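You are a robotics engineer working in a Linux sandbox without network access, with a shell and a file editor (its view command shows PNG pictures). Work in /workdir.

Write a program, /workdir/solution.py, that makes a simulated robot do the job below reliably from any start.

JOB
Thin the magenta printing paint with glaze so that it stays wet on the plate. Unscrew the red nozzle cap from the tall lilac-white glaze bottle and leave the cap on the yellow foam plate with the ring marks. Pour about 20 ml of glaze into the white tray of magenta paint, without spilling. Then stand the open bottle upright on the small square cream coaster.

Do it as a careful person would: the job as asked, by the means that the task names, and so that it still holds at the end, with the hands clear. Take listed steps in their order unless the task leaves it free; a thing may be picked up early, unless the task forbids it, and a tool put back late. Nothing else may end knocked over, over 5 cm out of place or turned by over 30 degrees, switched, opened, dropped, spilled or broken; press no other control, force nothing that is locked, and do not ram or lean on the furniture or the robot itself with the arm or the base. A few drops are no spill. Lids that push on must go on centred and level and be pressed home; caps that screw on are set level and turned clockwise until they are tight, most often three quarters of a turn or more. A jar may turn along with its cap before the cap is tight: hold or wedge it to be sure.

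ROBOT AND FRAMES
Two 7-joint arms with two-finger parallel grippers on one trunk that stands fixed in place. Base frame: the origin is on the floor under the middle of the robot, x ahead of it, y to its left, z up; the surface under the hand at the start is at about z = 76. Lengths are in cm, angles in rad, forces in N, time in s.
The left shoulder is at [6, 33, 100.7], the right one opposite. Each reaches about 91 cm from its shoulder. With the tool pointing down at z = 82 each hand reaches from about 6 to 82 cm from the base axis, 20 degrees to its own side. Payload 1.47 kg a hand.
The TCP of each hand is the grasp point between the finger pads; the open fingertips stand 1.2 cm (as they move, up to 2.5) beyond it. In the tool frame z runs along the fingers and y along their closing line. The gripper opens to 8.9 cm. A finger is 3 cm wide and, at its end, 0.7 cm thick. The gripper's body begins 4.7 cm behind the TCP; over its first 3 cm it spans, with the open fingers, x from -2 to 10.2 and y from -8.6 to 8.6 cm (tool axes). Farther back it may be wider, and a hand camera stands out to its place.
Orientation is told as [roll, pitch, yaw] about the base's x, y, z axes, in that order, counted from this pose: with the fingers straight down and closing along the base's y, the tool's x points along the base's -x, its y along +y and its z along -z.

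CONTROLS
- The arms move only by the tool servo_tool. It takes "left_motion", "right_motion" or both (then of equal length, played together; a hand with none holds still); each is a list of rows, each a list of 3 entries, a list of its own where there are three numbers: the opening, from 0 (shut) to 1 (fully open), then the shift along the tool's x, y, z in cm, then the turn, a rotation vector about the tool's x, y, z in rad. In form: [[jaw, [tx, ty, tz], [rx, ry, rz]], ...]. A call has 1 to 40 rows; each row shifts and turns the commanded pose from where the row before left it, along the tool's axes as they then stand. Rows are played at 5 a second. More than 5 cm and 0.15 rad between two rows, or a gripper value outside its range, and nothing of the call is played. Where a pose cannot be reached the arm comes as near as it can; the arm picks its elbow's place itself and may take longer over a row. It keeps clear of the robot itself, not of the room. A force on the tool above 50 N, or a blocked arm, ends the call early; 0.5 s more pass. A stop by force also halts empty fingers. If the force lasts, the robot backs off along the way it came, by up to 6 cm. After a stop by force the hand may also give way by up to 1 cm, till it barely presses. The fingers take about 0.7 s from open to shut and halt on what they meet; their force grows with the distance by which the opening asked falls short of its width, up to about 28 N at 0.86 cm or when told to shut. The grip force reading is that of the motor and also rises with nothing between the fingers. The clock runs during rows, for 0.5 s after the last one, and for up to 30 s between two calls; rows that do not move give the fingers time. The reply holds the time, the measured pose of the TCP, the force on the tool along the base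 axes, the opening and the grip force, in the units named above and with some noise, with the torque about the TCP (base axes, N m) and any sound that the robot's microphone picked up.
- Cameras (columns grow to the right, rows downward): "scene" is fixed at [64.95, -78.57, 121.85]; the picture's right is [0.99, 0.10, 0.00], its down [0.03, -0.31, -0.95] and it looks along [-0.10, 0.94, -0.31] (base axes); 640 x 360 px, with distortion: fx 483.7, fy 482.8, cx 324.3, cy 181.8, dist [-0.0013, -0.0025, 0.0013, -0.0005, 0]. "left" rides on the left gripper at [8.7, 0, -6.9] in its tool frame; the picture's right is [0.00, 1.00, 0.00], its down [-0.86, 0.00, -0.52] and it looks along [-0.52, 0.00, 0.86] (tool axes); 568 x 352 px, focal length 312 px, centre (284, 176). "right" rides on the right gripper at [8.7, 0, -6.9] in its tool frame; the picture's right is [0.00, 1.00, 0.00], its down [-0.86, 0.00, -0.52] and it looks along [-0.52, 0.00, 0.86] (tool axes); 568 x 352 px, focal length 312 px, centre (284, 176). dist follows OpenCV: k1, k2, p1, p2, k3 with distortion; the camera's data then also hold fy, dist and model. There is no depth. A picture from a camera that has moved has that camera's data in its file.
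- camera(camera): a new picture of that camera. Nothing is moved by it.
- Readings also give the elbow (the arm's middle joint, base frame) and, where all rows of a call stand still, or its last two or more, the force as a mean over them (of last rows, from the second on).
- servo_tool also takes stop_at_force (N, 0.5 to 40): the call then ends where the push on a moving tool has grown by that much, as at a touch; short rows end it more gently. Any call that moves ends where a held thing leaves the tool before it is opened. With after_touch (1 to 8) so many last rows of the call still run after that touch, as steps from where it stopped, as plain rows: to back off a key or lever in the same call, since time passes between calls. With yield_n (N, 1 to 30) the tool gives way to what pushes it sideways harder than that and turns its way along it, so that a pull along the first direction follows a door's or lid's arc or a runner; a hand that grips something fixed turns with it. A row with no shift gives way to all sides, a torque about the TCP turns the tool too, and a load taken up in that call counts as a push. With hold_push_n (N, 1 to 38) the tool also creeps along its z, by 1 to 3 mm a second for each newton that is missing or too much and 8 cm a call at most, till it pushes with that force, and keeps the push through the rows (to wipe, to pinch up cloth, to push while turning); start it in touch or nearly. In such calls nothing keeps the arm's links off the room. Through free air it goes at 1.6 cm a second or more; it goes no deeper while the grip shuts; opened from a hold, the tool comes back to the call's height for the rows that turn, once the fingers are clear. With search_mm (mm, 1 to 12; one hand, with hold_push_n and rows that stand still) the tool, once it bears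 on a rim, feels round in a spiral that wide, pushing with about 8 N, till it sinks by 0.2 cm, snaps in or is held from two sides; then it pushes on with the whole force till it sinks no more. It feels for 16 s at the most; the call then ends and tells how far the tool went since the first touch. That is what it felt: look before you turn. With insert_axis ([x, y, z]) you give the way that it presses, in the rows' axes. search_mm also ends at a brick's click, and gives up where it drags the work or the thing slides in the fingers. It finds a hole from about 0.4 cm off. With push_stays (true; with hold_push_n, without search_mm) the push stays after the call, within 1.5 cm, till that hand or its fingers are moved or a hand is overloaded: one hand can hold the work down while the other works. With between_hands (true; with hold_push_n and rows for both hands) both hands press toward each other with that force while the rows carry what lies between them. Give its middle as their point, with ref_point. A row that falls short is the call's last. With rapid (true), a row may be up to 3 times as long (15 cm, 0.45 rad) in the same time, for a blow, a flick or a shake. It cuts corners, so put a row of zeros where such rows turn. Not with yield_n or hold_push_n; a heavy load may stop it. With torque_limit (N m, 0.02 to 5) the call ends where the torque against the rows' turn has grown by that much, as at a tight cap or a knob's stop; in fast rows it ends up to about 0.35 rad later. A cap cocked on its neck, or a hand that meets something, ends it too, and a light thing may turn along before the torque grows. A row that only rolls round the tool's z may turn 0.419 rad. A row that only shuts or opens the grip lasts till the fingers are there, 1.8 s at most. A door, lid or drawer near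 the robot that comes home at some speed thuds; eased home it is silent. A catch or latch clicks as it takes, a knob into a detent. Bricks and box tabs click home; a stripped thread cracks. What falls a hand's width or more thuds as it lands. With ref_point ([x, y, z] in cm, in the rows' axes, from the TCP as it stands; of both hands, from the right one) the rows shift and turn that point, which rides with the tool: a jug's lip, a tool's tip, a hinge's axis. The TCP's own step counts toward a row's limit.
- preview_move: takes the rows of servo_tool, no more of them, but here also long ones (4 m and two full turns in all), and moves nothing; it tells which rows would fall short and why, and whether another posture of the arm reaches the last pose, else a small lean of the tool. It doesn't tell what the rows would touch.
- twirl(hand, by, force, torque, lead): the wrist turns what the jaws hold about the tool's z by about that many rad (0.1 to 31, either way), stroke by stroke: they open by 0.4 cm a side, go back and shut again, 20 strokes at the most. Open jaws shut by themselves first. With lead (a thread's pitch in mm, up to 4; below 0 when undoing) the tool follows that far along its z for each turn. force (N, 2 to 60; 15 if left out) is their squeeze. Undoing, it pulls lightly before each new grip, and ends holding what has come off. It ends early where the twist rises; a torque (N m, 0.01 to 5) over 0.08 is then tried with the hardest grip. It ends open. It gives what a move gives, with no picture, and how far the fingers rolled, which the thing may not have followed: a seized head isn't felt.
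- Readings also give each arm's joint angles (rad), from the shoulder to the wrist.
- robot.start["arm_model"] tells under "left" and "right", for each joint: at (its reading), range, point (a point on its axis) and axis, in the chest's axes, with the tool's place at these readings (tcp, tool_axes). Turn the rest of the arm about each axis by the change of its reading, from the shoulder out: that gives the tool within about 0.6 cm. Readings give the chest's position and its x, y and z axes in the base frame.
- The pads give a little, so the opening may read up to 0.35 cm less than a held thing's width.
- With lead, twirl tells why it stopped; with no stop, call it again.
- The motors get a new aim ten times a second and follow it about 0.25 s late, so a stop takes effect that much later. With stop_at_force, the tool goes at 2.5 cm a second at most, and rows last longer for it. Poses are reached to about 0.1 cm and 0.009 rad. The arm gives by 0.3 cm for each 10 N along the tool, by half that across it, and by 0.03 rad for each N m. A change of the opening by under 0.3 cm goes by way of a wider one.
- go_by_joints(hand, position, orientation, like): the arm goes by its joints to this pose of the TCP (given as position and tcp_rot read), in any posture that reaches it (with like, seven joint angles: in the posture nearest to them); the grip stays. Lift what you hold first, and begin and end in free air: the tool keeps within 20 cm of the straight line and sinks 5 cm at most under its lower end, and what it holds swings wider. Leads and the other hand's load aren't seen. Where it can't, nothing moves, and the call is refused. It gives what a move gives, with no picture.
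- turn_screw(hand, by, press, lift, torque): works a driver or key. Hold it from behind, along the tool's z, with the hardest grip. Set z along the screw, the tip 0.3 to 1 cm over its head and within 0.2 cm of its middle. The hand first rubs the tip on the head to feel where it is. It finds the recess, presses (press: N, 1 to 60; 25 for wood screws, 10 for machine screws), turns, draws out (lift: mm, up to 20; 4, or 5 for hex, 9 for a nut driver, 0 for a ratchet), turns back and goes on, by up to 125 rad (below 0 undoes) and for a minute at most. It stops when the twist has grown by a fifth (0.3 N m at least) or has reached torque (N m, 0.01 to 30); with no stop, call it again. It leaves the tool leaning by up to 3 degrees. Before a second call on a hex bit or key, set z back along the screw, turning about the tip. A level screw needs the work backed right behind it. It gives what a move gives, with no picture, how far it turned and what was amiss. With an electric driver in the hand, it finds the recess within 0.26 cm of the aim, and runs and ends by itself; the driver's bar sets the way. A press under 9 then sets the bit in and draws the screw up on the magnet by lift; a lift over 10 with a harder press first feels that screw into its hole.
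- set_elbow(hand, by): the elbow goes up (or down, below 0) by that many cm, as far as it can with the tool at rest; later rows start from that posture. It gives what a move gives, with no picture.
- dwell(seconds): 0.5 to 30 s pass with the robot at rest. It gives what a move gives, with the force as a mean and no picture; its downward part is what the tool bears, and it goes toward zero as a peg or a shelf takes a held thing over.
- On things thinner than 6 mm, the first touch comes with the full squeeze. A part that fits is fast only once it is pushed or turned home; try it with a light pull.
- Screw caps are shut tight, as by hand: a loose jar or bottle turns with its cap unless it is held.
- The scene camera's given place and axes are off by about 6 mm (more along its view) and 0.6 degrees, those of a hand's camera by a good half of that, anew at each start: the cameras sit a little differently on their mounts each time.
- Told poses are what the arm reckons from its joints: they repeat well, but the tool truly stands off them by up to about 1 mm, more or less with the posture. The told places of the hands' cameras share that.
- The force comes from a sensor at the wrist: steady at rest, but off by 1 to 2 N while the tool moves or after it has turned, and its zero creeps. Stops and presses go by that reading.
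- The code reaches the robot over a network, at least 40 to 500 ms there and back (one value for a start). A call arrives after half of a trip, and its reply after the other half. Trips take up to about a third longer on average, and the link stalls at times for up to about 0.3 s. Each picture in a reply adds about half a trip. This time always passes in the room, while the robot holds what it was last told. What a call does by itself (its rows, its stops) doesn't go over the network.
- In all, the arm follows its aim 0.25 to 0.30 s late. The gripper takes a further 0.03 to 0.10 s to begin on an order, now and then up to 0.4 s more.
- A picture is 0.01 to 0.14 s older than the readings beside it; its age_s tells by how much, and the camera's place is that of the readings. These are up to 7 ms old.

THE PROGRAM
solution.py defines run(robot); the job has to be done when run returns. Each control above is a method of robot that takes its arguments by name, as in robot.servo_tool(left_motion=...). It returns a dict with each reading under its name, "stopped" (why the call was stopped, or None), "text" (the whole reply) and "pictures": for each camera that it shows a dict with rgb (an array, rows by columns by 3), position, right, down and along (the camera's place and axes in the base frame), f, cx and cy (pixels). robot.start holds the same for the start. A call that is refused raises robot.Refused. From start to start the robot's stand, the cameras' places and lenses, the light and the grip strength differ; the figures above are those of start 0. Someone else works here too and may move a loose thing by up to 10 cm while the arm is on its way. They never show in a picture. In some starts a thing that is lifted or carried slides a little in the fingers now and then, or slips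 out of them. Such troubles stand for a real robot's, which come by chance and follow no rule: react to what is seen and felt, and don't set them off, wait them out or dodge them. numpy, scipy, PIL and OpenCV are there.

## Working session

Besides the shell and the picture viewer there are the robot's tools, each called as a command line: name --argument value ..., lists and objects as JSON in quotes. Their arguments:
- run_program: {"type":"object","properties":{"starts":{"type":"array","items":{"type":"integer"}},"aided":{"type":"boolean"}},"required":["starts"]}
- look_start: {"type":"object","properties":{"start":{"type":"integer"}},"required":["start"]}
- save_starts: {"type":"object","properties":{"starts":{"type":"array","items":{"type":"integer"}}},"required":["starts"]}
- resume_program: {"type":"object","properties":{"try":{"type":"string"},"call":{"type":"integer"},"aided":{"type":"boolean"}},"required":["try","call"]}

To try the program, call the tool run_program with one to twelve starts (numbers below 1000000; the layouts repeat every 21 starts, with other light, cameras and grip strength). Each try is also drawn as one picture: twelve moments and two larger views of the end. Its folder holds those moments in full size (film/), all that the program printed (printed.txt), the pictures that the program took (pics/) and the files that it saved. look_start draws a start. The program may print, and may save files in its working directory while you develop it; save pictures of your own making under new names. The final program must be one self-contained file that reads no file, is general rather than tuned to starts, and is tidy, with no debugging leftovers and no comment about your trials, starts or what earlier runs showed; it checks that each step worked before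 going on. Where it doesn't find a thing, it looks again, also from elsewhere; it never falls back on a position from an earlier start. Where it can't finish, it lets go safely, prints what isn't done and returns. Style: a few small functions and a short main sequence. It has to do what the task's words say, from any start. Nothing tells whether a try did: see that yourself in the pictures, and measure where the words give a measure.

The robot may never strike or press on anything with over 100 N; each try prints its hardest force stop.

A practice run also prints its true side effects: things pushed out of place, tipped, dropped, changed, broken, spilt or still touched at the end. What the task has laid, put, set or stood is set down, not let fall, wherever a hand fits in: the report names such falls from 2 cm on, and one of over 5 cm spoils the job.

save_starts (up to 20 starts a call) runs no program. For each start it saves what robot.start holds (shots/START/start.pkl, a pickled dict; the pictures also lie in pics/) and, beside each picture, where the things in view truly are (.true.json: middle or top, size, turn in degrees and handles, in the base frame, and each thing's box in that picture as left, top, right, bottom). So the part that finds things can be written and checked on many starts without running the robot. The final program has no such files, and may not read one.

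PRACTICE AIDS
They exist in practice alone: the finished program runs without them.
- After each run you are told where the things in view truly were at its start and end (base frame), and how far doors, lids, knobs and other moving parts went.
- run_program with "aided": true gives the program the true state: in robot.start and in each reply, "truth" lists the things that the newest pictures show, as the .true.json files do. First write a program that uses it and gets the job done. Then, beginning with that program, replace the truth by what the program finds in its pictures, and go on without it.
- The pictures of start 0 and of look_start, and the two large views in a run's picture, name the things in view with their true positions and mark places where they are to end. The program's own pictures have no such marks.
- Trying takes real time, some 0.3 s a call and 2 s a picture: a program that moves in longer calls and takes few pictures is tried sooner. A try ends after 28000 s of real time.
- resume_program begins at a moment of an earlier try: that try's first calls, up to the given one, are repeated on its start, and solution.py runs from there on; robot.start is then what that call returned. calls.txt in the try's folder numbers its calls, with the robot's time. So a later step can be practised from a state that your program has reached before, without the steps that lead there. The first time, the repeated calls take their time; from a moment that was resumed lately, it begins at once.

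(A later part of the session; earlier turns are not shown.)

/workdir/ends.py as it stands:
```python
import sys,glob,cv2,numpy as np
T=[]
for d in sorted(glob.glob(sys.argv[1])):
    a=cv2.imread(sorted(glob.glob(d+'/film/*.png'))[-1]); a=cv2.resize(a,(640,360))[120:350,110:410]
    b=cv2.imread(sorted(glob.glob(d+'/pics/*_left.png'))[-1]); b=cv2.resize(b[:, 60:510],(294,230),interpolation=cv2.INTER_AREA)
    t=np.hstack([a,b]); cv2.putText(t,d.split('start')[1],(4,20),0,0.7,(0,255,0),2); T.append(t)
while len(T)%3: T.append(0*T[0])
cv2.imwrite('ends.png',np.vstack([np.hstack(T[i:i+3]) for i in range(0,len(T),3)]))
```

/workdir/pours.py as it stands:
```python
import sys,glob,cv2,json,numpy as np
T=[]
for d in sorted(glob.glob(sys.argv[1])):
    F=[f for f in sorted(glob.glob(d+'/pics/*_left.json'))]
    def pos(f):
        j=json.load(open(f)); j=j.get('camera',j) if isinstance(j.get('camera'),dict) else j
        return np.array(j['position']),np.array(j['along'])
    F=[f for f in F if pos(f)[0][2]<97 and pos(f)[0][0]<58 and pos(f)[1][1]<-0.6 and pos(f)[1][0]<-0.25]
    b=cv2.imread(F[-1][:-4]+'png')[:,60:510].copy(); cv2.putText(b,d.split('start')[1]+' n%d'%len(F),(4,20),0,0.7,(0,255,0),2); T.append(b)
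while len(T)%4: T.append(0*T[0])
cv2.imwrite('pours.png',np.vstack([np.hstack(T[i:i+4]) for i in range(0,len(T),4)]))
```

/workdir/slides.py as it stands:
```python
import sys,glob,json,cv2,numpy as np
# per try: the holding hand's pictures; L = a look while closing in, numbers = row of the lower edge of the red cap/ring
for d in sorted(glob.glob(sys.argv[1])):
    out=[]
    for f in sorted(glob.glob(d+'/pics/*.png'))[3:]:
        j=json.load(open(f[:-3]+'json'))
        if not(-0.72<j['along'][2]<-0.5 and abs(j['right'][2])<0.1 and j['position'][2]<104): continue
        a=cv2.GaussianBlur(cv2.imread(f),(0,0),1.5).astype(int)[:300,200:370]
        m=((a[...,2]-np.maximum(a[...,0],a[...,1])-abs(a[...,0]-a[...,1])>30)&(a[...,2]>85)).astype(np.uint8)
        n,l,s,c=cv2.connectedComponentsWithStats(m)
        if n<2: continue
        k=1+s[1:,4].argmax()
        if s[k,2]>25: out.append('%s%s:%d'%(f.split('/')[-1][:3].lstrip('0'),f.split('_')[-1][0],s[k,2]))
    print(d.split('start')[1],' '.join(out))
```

run_program --starts '[105,106,107,6303,12607,33333,84006,101010,272727,525009,718281,987654]' --aided false

```text
start 105: the program ran to its end; ended at 202 s after 161 calls; force stops 0; side effects: none; picture: runs/024_start105/film.png
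truly, at the start (base frame, cm): glaze bottle middle [87.7, 3.3, 84.7], turned -86.0 degrees; paint tray middle [40.0, -8.0, 77.0], turned -90.0 degrees; blank pulpboard coaster middle [40.0, 15.0, 76.1], turned -90.0 degrees; paint tray middle [55.5, -23.5, 77.0], turned -88.0 degrees; craft foam plate middle [58.6, -1.2, 76.3], turned -90.0 degrees
truly, at the end (base frame, cm): glaze bottle middle [40.0, 14.4, 85.0], turned -150.0 degrees; paint tray middle [40.0, -8.0, 77.0], turned -90.0 degrees; blank pulpboard coaster middle [40.0, 15.0, 76.1], turned -90.0 degrees; craft foam plate middle [58.6, -1.2, 76.3], turned -90.0 degrees; nozzle cap middle [62.3, -1.2, 78.2], turned 30.0 degrees; paint tray middle [55.5, -23.5, 77.0], turned -88.0 degrees; gel printing plate middle [61.7, 29.5, 76.6], turned -90.0 degrees
truly, parts that move: brayer roller turns from 0 (shut) to 360 (open) degrees: 0 at the start, 0 to 0 on the way, 0 at the end
Poured about 20 ml.

start 106: the program ran to its end; ended at 154 s after 137 calls; force stops 0; side effects: none; picture: runs/024_start106/film.png
truly, at the start (base frame, cm): glaze bottle middle [87.7, -6.7, 84.7], turned -86.0 degrees; paint tray middle [40.0, -18.0, 77.0], turned -90.0 degrees; blank pulpboard coaster middle [40.0, 5.0, 76.1], turned -90.0 degrees; craft foam plate middle [58.6, -11.2, 76.3], turned -90.0 degrees; gel printing plate middle [61.7, 19.5, 76.6], turned -90.0 degrees; paint tray middle [55.5, -33.5, 77.0], turned -88.0 degrees
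truly, at the end (base frame, cm): glaze bottle middle [40.5, 4.7, 85.0], turned -26.0 degrees; paint tray middle [40.0, -18.0, 77.0], turned -90.0 degrees; blank pulpboard coaster middle [40.0, 5.0, 76.1], turned -90.0 degrees; craft foam plate middle [58.6, -11.2, 76.3], turned -90.0 degrees; nozzle cap middle [62.1, -5.5, 78.2], turned 154.0 degrees; paint tray middle [55.5, -33.5, 77.0], turned -88.0 degrees; gel printing plate middle [61.7, 19.5, 76.6], turned -90.0 degrees; paper sheet middle [62.2, 49.5, 76.0], its own corners [[51.2, 63.2, 76.0], [51.7, 35.4, 76.0], [73.2, 35.7, 76.0], [72.8, 63.6, 76.0]], 100% lying open
Poured about 20 ml.

start 107: the program ran to its end; ended at 183 s after 139 calls; force stops 0; side effects: none; picture: runs/024_start107/film.png
truly, at the start (base frame, cm): glaze bottle middle [87.7, -1.7, 84.7], turned -86.0 degrees; paint tray middle [40.0, -13.0, 77.0], turned -90.0 degrees; blank pulpboard coaster middle [40.0, 10.0, 76.1], turned -90.0 degrees; gel printing plate middle [61.7, 24.5, 76.6], turned -90.0 degrees; paint tray middle [55.5, -28.5, 77.0], turned -88.0 degrees
truly, at the end (base frame, cm): glaze bottle middle [39.7, 9.8, 85.0], turned -30.0 degrees; paint tray middle [40.0, -13.0, 77.0], turned -90.0 degrees; blank pulpboard coaster middle [40.0, 10.0, 76.1], turned -90.0 degrees; craft foam plate middle [58.6, -6.2, 76.3], turned -90.0 degrees; nozzle cap middle [62.1, 0.5, 78.2], turned 150.0 degrees; paint tray middle [55.5, -28.5, 77.0], turned -88.0 degrees; gel printing plate middle [61.7, 24.5, 76.6], turned -90.0 degrees
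Poured about 20 ml.

start 6303: the program ran to its end; ended at 182 s after 142 calls; force stops 0; side effects: none; picture: runs/024_start6303/film.png
truly, at the start (base frame, cm): glaze bottle middle [87.7, 3.3, 84.7], turned -86.0 degrees; paint tray middle [40.0, -8.0, 77.0], turned -90.0 degrees; blank pulpboard coaster middle [40.0, 15.0, 76.1], turned -90.0 degrees; paint tray middle [55.5, -23.5, 77.0], turned -88.0 degrees; craft foam plate middle [58.6, -1.2, 76.3], turned -90.0 degrees
truly, at the end (base frame, cm): glaze bottle middle [39.7, 15.0, 85.0], turned -144.0 degrees; paint tray middle [40.0, -8.0, 77.0], turned -90.0 degrees; blank pulpboard coaster middle [40.0, 15.0, 76.1], turned -90.0 degrees; craft foam plate middle [58.6, -1.2, 76.3], turned -90.0 degrees; nozzle cap middle [61.7, 4.0, 78.2], turned 35.0 degrees; paint tray middle [55.5, -23.5, 77.0], turned -88.0 degrees; gel printing plate middle [61.7, 29.5, 76.6], turned -90.0 degrees
truly, parts that move: brayer roller turns from 0 (shut) to 360 (open) degrees: 0 at the start, 0 to 0 on the way, 0 at the end
Poured about 21 ml.

start 12607: the program ran to its end; ended at 182 s after 135 calls; force stops 0; side effects: none; picture: runs/024_start12607/film.png
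truly, at the start (base frame, cm): glaze bottle middle [87.7, -6.7, 84.7], turned -86.0 degrees; paint tray middle [40.0, -18.0, 77.0], turned -90.0 degrees; blank pulpboard coaster middle [40.0, 5.0, 76.1], turned -90.0 degrees; paint tray middle [55.5, -33.5, 77.0], turned -88.0 degrees; craft foam plate middle [58.6, -11.2, 76.3], turned -90.0 degrees
truly, at the end (base frame, cm): glaze bottle middle [40.1, 5.1, 85.0], turned -26.0 degrees; paint tray middle [40.0, -18.0, 77.0], turned -90.0 degrees; blank pulpboard coaster middle [40.0, 5.0, 76.1], turned -90.0 degrees; craft foam plate middle [58.6, -11.2, 76.3], turned -90.0 degrees; nozzle cap middle [61.5, -4.4, 78.2], turned 154.0 degrees; paint tray middle [55.5, -33.5, 77.0], turned -88.0 degrees; gel printing plate middle [61.7, 19.5, 76.6], turned -90.0 degrees; paper sheet middle [62.2, 49.5, 76.0], its own corners [[51.2, 63.2, 76.0], [51.7, 35.4, 76.0], [73.2, 35.7, 76.0], [72.8, 63.6, 76.0]], 100% lying open
Poured about 20 ml.

start 33333: the program ran to its end; ended at 202 s after 142 calls; force stops 0; side effects: none; picture: runs/024_start33333/film.png
truly, at the start (base frame, cm): glaze bottle middle [87.7, 3.3, 84.7], turned -86.0 degrees; paint tray middle [40.0, -8.0, 77.0], turned -90.0 degrees; blank pulpboard coaster middle [40.0, 15.0, 76.1], turned -90.0 degrees; gel printing plate middle [61.7, 29.5, 76.6], turned -90.0 degrees; paint tray middle [55.5, -23.5, 77.0], turned -88.0 degrees; craft foam plate middle [58.6, -1.2, 76.3], turned -90.0 degrees
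truly, at the end (base frame, cm): glaze bottle middle [39.8, 15.5, 85.0], turned -146.0 degrees; paint tray middle [40.0, -8.0, 77.0], turned -90.0 degrees; blank pulpboard coaster middle [40.0, 15.0, 76.1], turned -90.0 degrees; craft foam plate middle [58.6, -1.2, 76.3], turned -90.0 degrees; nozzle cap middle [62.0, 4.7, 78.2], turned 34.0 degrees; paint tray middle [55.5, -23.5, 77.0], turned -88.0 degrees; gel printing plate middle [61.7, 29.5, 76.6], turned -90.0 degrees
Poured about 19 ml.

start 84006: the program ran to its end; ended at 158 s after 144 calls; force stops 0; side effects: none; picture: runs/024_start84006/film.png
truly, at the start (base frame, cm): glaze bottle middle [87.7, 3.3, 84.7], turned -86.0 degrees; paint tray middle [40.0, -8.0, 77.0], turned -90.0 degrees; blank pulpboard coaster middle [40.0, 15.0, 76.1], turned -90.0 degrees; paint tray middle [55.5, -23.5, 77.0], turned -88.0 degrees
truly, at the end (base frame, cm): glaze bottle middle [39.8, 15.3, 85.0], turned -145.0 degrees; paint tray middle [40.0, -8.0, 77.0], turned -90.0 degrees; blank pulpboard coaster middle [40.0, 15.0, 76.1], turned -90.0 degrees; craft foam plate middle [58.6, -1.2, 76.3], turned -90.0 degrees; nozzle cap middle [62.1, 3.4, 78.2], turned 35.0 degrees; paint tray middle [55.5, -23.5, 77.0], turned -88.0 degrees; gel printing plate middle [61.7, 29.5, 76.6], turned -90.0 degrees
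truly, parts that move: brayer roller turns from 0 (shut) to 360 (open) degrees: 0 at the start, 0 to 0 on the way, 0 at the end
Poured about 20 ml.

start 101010: the program ran to its end; ended at 157 s after 148 calls; force stops 0; side effects: none; picture: runs/024_start101010/film.png
truly, at the start (base frame, cm): glaze bottle middle [87.7, 3.3, 84.7], turned -86.0 degrees; paint tray middle [40.0, -8.0, 77.0], turned -90.0 degrees; blank pulpboard coaster middle [40.0, 15.0, 76.1], turned -90.0 degrees; paint tray middle [55.5, -23.5, 77.0], turned -88.0 degrees; craft foam plate middle [58.6, -1.2, 76.3], turned -90.0 degrees
truly, at the end (base frame, cm): glaze bottle middle [39.9, 14.8, 85.0], turned -143.0 degrees; paint tray middle [40.0, -8.0, 77.0], turned -90.0 degrees; blank pulpboard coaster middle [40.0, 15.0, 76.1], turned -90.0 degrees; craft foam plate middle [58.6, -1.2, 76.3], turned -90.0 degrees; nozzle cap middle [61.7, -0.8, 78.2], turned 37.0 degrees; paint tray middle [55.5, -23.5, 77.0], turned -88.0 degrees; gel printing plate middle [61.7, 29.5, 76.6], turned -90.0 degrees
truly, parts that move: brayer roller turns from 0 (shut) to 360 (open) degrees: 0 at the start, 0 to 0 on the way, 0 at the end
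Poured about 19 ml.

start 272727: the program ran to its end; ended at 170 s after 142 calls; force stops 0; side effects: none; picture: runs/024_start272727/film.png
truly, at the start (base frame, cm): glaze bottle middle [87.7, 3.3, 84.7], turned -86.0 degrees; paint tray middle [40.0, -8.0, 77.0], turned -90.0 degrees; blank pulpboard coaster middle [40.0, 15.0, 76.1], turned -90.0 degrees; paint tray middle [55.5, -23.5, 77.0], turned -88.0 degrees; craft foam plate middle [58.6, -1.2, 76.3], turned -90.0 degrees
truly, at the end (base frame, cm): glaze bottle middle [40.1, 15.8, 85.0], turned -144.0 degrees; paint tray middle [40.0, -8.0, 77.0], turned -90.0 degrees; blank pulpboard coaster middle [40.0, 15.0, 76.1], turned -90.0 degrees; craft foam plate middle [58.6, -1.2, 76.3], turned -90.0 degrees; nozzle cap middle [61.3, 3.6, 78.2], turned 35.0 degrees; paint tray middle [55.5, -23.5, 77.0], turned -88.0 degrees; gel printing plate middle [61.7, 29.5, 76.6], turned -90.0 degrees
truly, parts that move: brayer roller turns from 0 (shut) to 360 (open) degrees: 0 at the start, 0 to 0 on the way, 0 at the end
Poured about 19 ml.

start 525009: the program ran to its end; ended at 169 s after 137 calls; force stops 0; side effects: none; picture: runs/024_start525009/film.png
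truly, at the start (base frame, cm): glaze bottle middle [87.7, -6.7, 84.7], turned -86.0 degrees; paint tray middle [40.0, -18.0, 77.0], turned -90.0 degrees; blank pulpboard coaster middle [40.0, 5.0, 76.1], turned -90.0 degrees; paint tray middle [55.5, -33.5, 77.0], turned -88.0 degrees; craft foam plate middle [58.6, -11.2, 76.3], turned -90.0 degrees; gel printing plate middle [61.7, 19.5, 76.6], turned -90.0 degrees
truly, at the end (base frame, cm): glaze bottle middle [40.6, 4.5, 85.0], turned -25.0 degrees; paint tray middle [40.0, -18.0, 77.0], turned -90.0 degrees; blank pulpboard coaster middle [40.0, 5.0, 76.1], turned -90.0 degrees; craft foam plate middle [58.6, -11.2, 76.3], turned -90.0 degrees; nozzle cap middle [62.0, -5.5, 78.2], turned 154.0 degrees; paint tray middle [55.5, -33.5, 77.0], turned -88.0 degrees; gel printing plate middle [61.7, 19.5, 76.6], turned -90.0 degrees; paper sheet middle [62.2, 49.5, 76.0], its own corners [[51.2, 63.2, 76.0], [51.7, 35.4, 76.0], [73.2, 35.7, 76.0], [72.8, 63.6, 76.0]], 100% lying open
Poured about 20 ml.

start 718281: the program ran to its end; ended at 197 s after 139 calls; force stops 0; side effects: none; picture: runs/024_start718281/film.png
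truly, at the start (base frame, cm): glaze bottle middle [87.7, -1.7, 84.7], turned -86.0 degrees; paint tray middle [40.0, -13.0, 77.0], turned -90.0 degrees; blank pulpboard coaster middle [40.0, 10.0, 76.1], turned -90.0 degrees; paint tray middle [55.5, -28.5, 77.0], turned -88.0 degrees; craft foam plate middle [58.6, -6.2, 76.3], turned -90.0 degrees
truly, at the end (base frame, cm): glaze bottle middle [40.1, 10.1, 85.0], turned -30.0 degrees; paint tray middle [40.0, -13.0, 77.0], turned -90.0 degrees; blank pulpboard coaster middle [40.0, 10.0, 76.1], turned -90.0 degrees; craft foam plate middle [58.6, -6.2, 76.3], turned -90.0 degrees; nozzle cap middle [61.4, 0.0, 78.2], turned 151.0 degrees; paint tray middle [55.5, -28.5, 77.0], turned -88.0 degrees; gel printing plate middle [61.7, 24.5, 76.6], turned -90.0 degrees
Poured about 20 ml.

start 987654: the program ran to its end; ended at 166 s after 144 calls; force stops 0; side effects: none; picture: runs/024_start987654/film.png
truly, at the start (base frame, cm): glaze bottle middle [87.7, 3.3, 84.7], turned -86.0 degrees; paint tray middle [40.0, -8.0, 77.0], turned -90.0 degrees; blank pulpboard coaster middle [40.0, 15.0, 76.1], turned -90.0 degrees; paint tray middle [55.5, -23.5, 77.0], turned -88.0 degrees; gel printing plate middle [61.7, 29.5, 76.6], turned -90.0 degrees; craft foam plate middle [58.6, -1.2, 76.3], turned -90.0 degrees
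truly, at the end (base frame, cm): glaze bottle middle [39.8, 15.4, 85.0], turned -147.0 degrees; paint tray middle [40.0, -8.0, 77.0], turned -90.0 degrees; blank pulpboard coaster middle [40.0, 15.0, 76.1], turned -90.0 degrees; craft foam plate middle [58.6, -1.2, 76.3], turned -90.0 degrees; nozzle cap middle [61.9, 4.1, 78.2], turned 33.0 degrees; paint tray middle [55.5, -23.5, 77.0], turned -88.0 degrees; gel printing plate middle [61.7, 29.5, 76.6], turned -90.0 degrees
truly, parts that move: brayer roller turns from 0 (shut) to 360 (open) degrees: 0 at the start, 0 to 0 on the way, 0 at the end
Poured about 20 ml.
```

```bash
cd /workdir && python3 ends.py 'runs/024_*'; python3 pours.py 'runs/024_*'; python3 slides.py 'runs/024_*' | sed -E 's/ [0-9]+([lr]):/ \1/g'; cmp solution.py runs/024_start105/solution.py && echo same; python3 -c "
import cv2
for f in('ends','pours'): a=cv2.imread(f+'.png'); cv2.imwrite(f+'_s.png',cv2.resize(a,None,fx=.8,fy=.8,interpolation=cv2.INTER_AREA))"
```

```text
101010 l45 l59 l85 l122 l123 l122 l123 l122 l123 l122 l123 l123 l124 l123 r46 r67 r93 r113 r113 r113 r113 r113 r114 r113 r46
105 l47 l64 l92 l136 l94 l46 l66 l91 l138 l138 l138 l138 l138 l138 l138 l139 l138 l140 l136 l136 r46 r65 r90 r115 r114 r113 r114 r114 r114 r113 r45
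106 r47 r62 r87 r120 r119 r120 r119 r121 r135 r122 r122 r122 r123 r123 r46 r61 r128 r110 r110 r110 l45 l75 l45 l75 l75 l75 l45 l75 l74 l75 l33 r108 r110 r109 r111 r30
107 r44 r63 r98 r141 r140 r140 r140 r141 r141 r141 r142 r140 r142 r141 r43 r65 r94 r86 r85 r89 r70 r101 r93 r96
12607 r48 r63 r89 r128 r128 r127 r128 r128 r129 r129 r129 r129 r130 r130 r46 r66 r93 r115 r114 r113 r113 r114 r114 r115 r46
272727 l43 l61 l84 l117 l117 l118 l118 l117 l116 l116 l119 l119 l119 l119 r50 r64 r92 r116 r115 r116 r116 r117 r118 r115 r48
33333 l48 l64 l96 l141 l140 l140 l141 l141 l139 l139 l141 l141 l142 l141 r47 r64 r91 r115 r115 r115 l129 l77 l77 l77 l78 l130 l130 l77 l130 l130 l77 l130 l78 l77 r115 r115 r116 r115 r47
525009 r45 r62 r86 r126 r124 r124 r125 r125 r125 r126 r126 r127 r127 r126 r43 r60 r86 r113 r113 r114 r112 r111 r112 r113 r44
6303 l44 l61 l86 l127 l126 l126 l125 l125 l126 l125 l127 l127 l128 l129 r50 r71 r102 r123 r123 r122 r122 r121 r122 r122 r48
718281 r47 r66 r94 r139 r137 r138 r139 r139 r146 r140 r140 r140 r141 r140 r47 r66 r98 r117 r119 r118 r118 r118 r118 r117 r47
84006 l49 l68 l102 l140 l139 l140 l140 l140 l140 l139 l140 l141 l140 l141 r48 r64 r91 r115 r116 r114 r115 r117 r115 r114 r115 r47
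987654 l46 l64 l96 l136 l136 l136 l137 l137 l135 l135 l138 l137 l137 l137 r47 r61 r86 r105 r106 r106 r106 r106 r106 r106 r106 r46
same
```

View /workdir/pours_s.png

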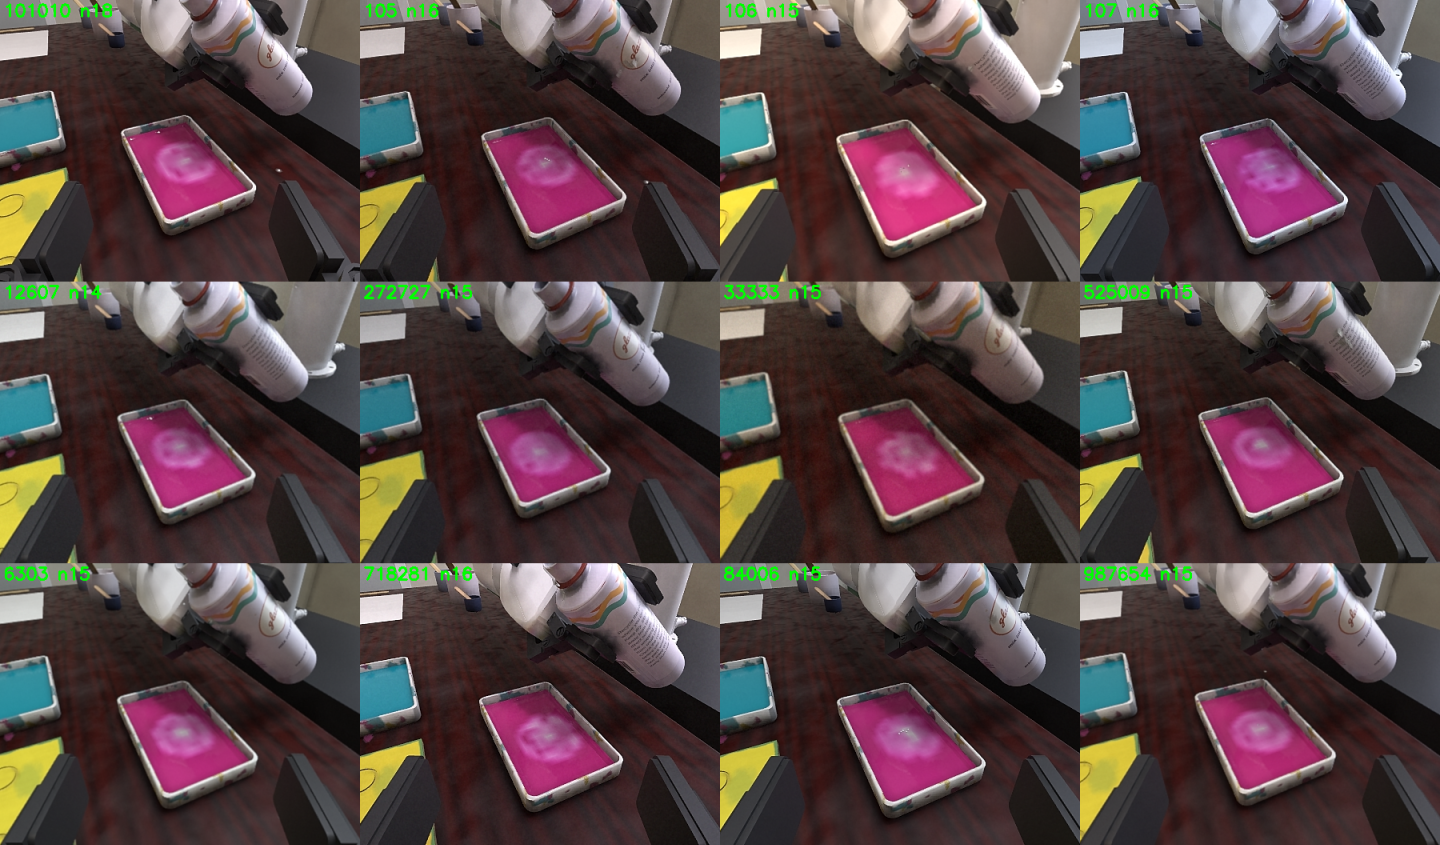

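View /workdir/ends_s.png

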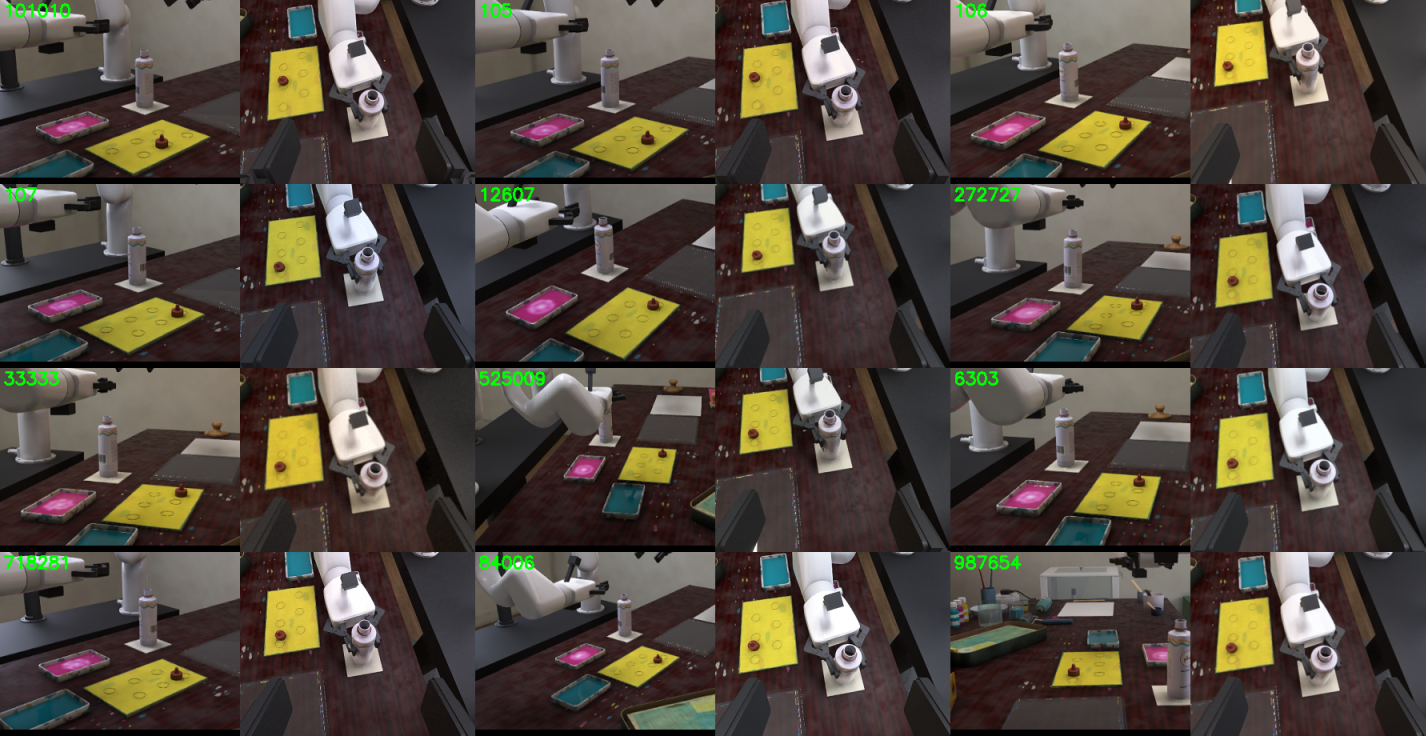

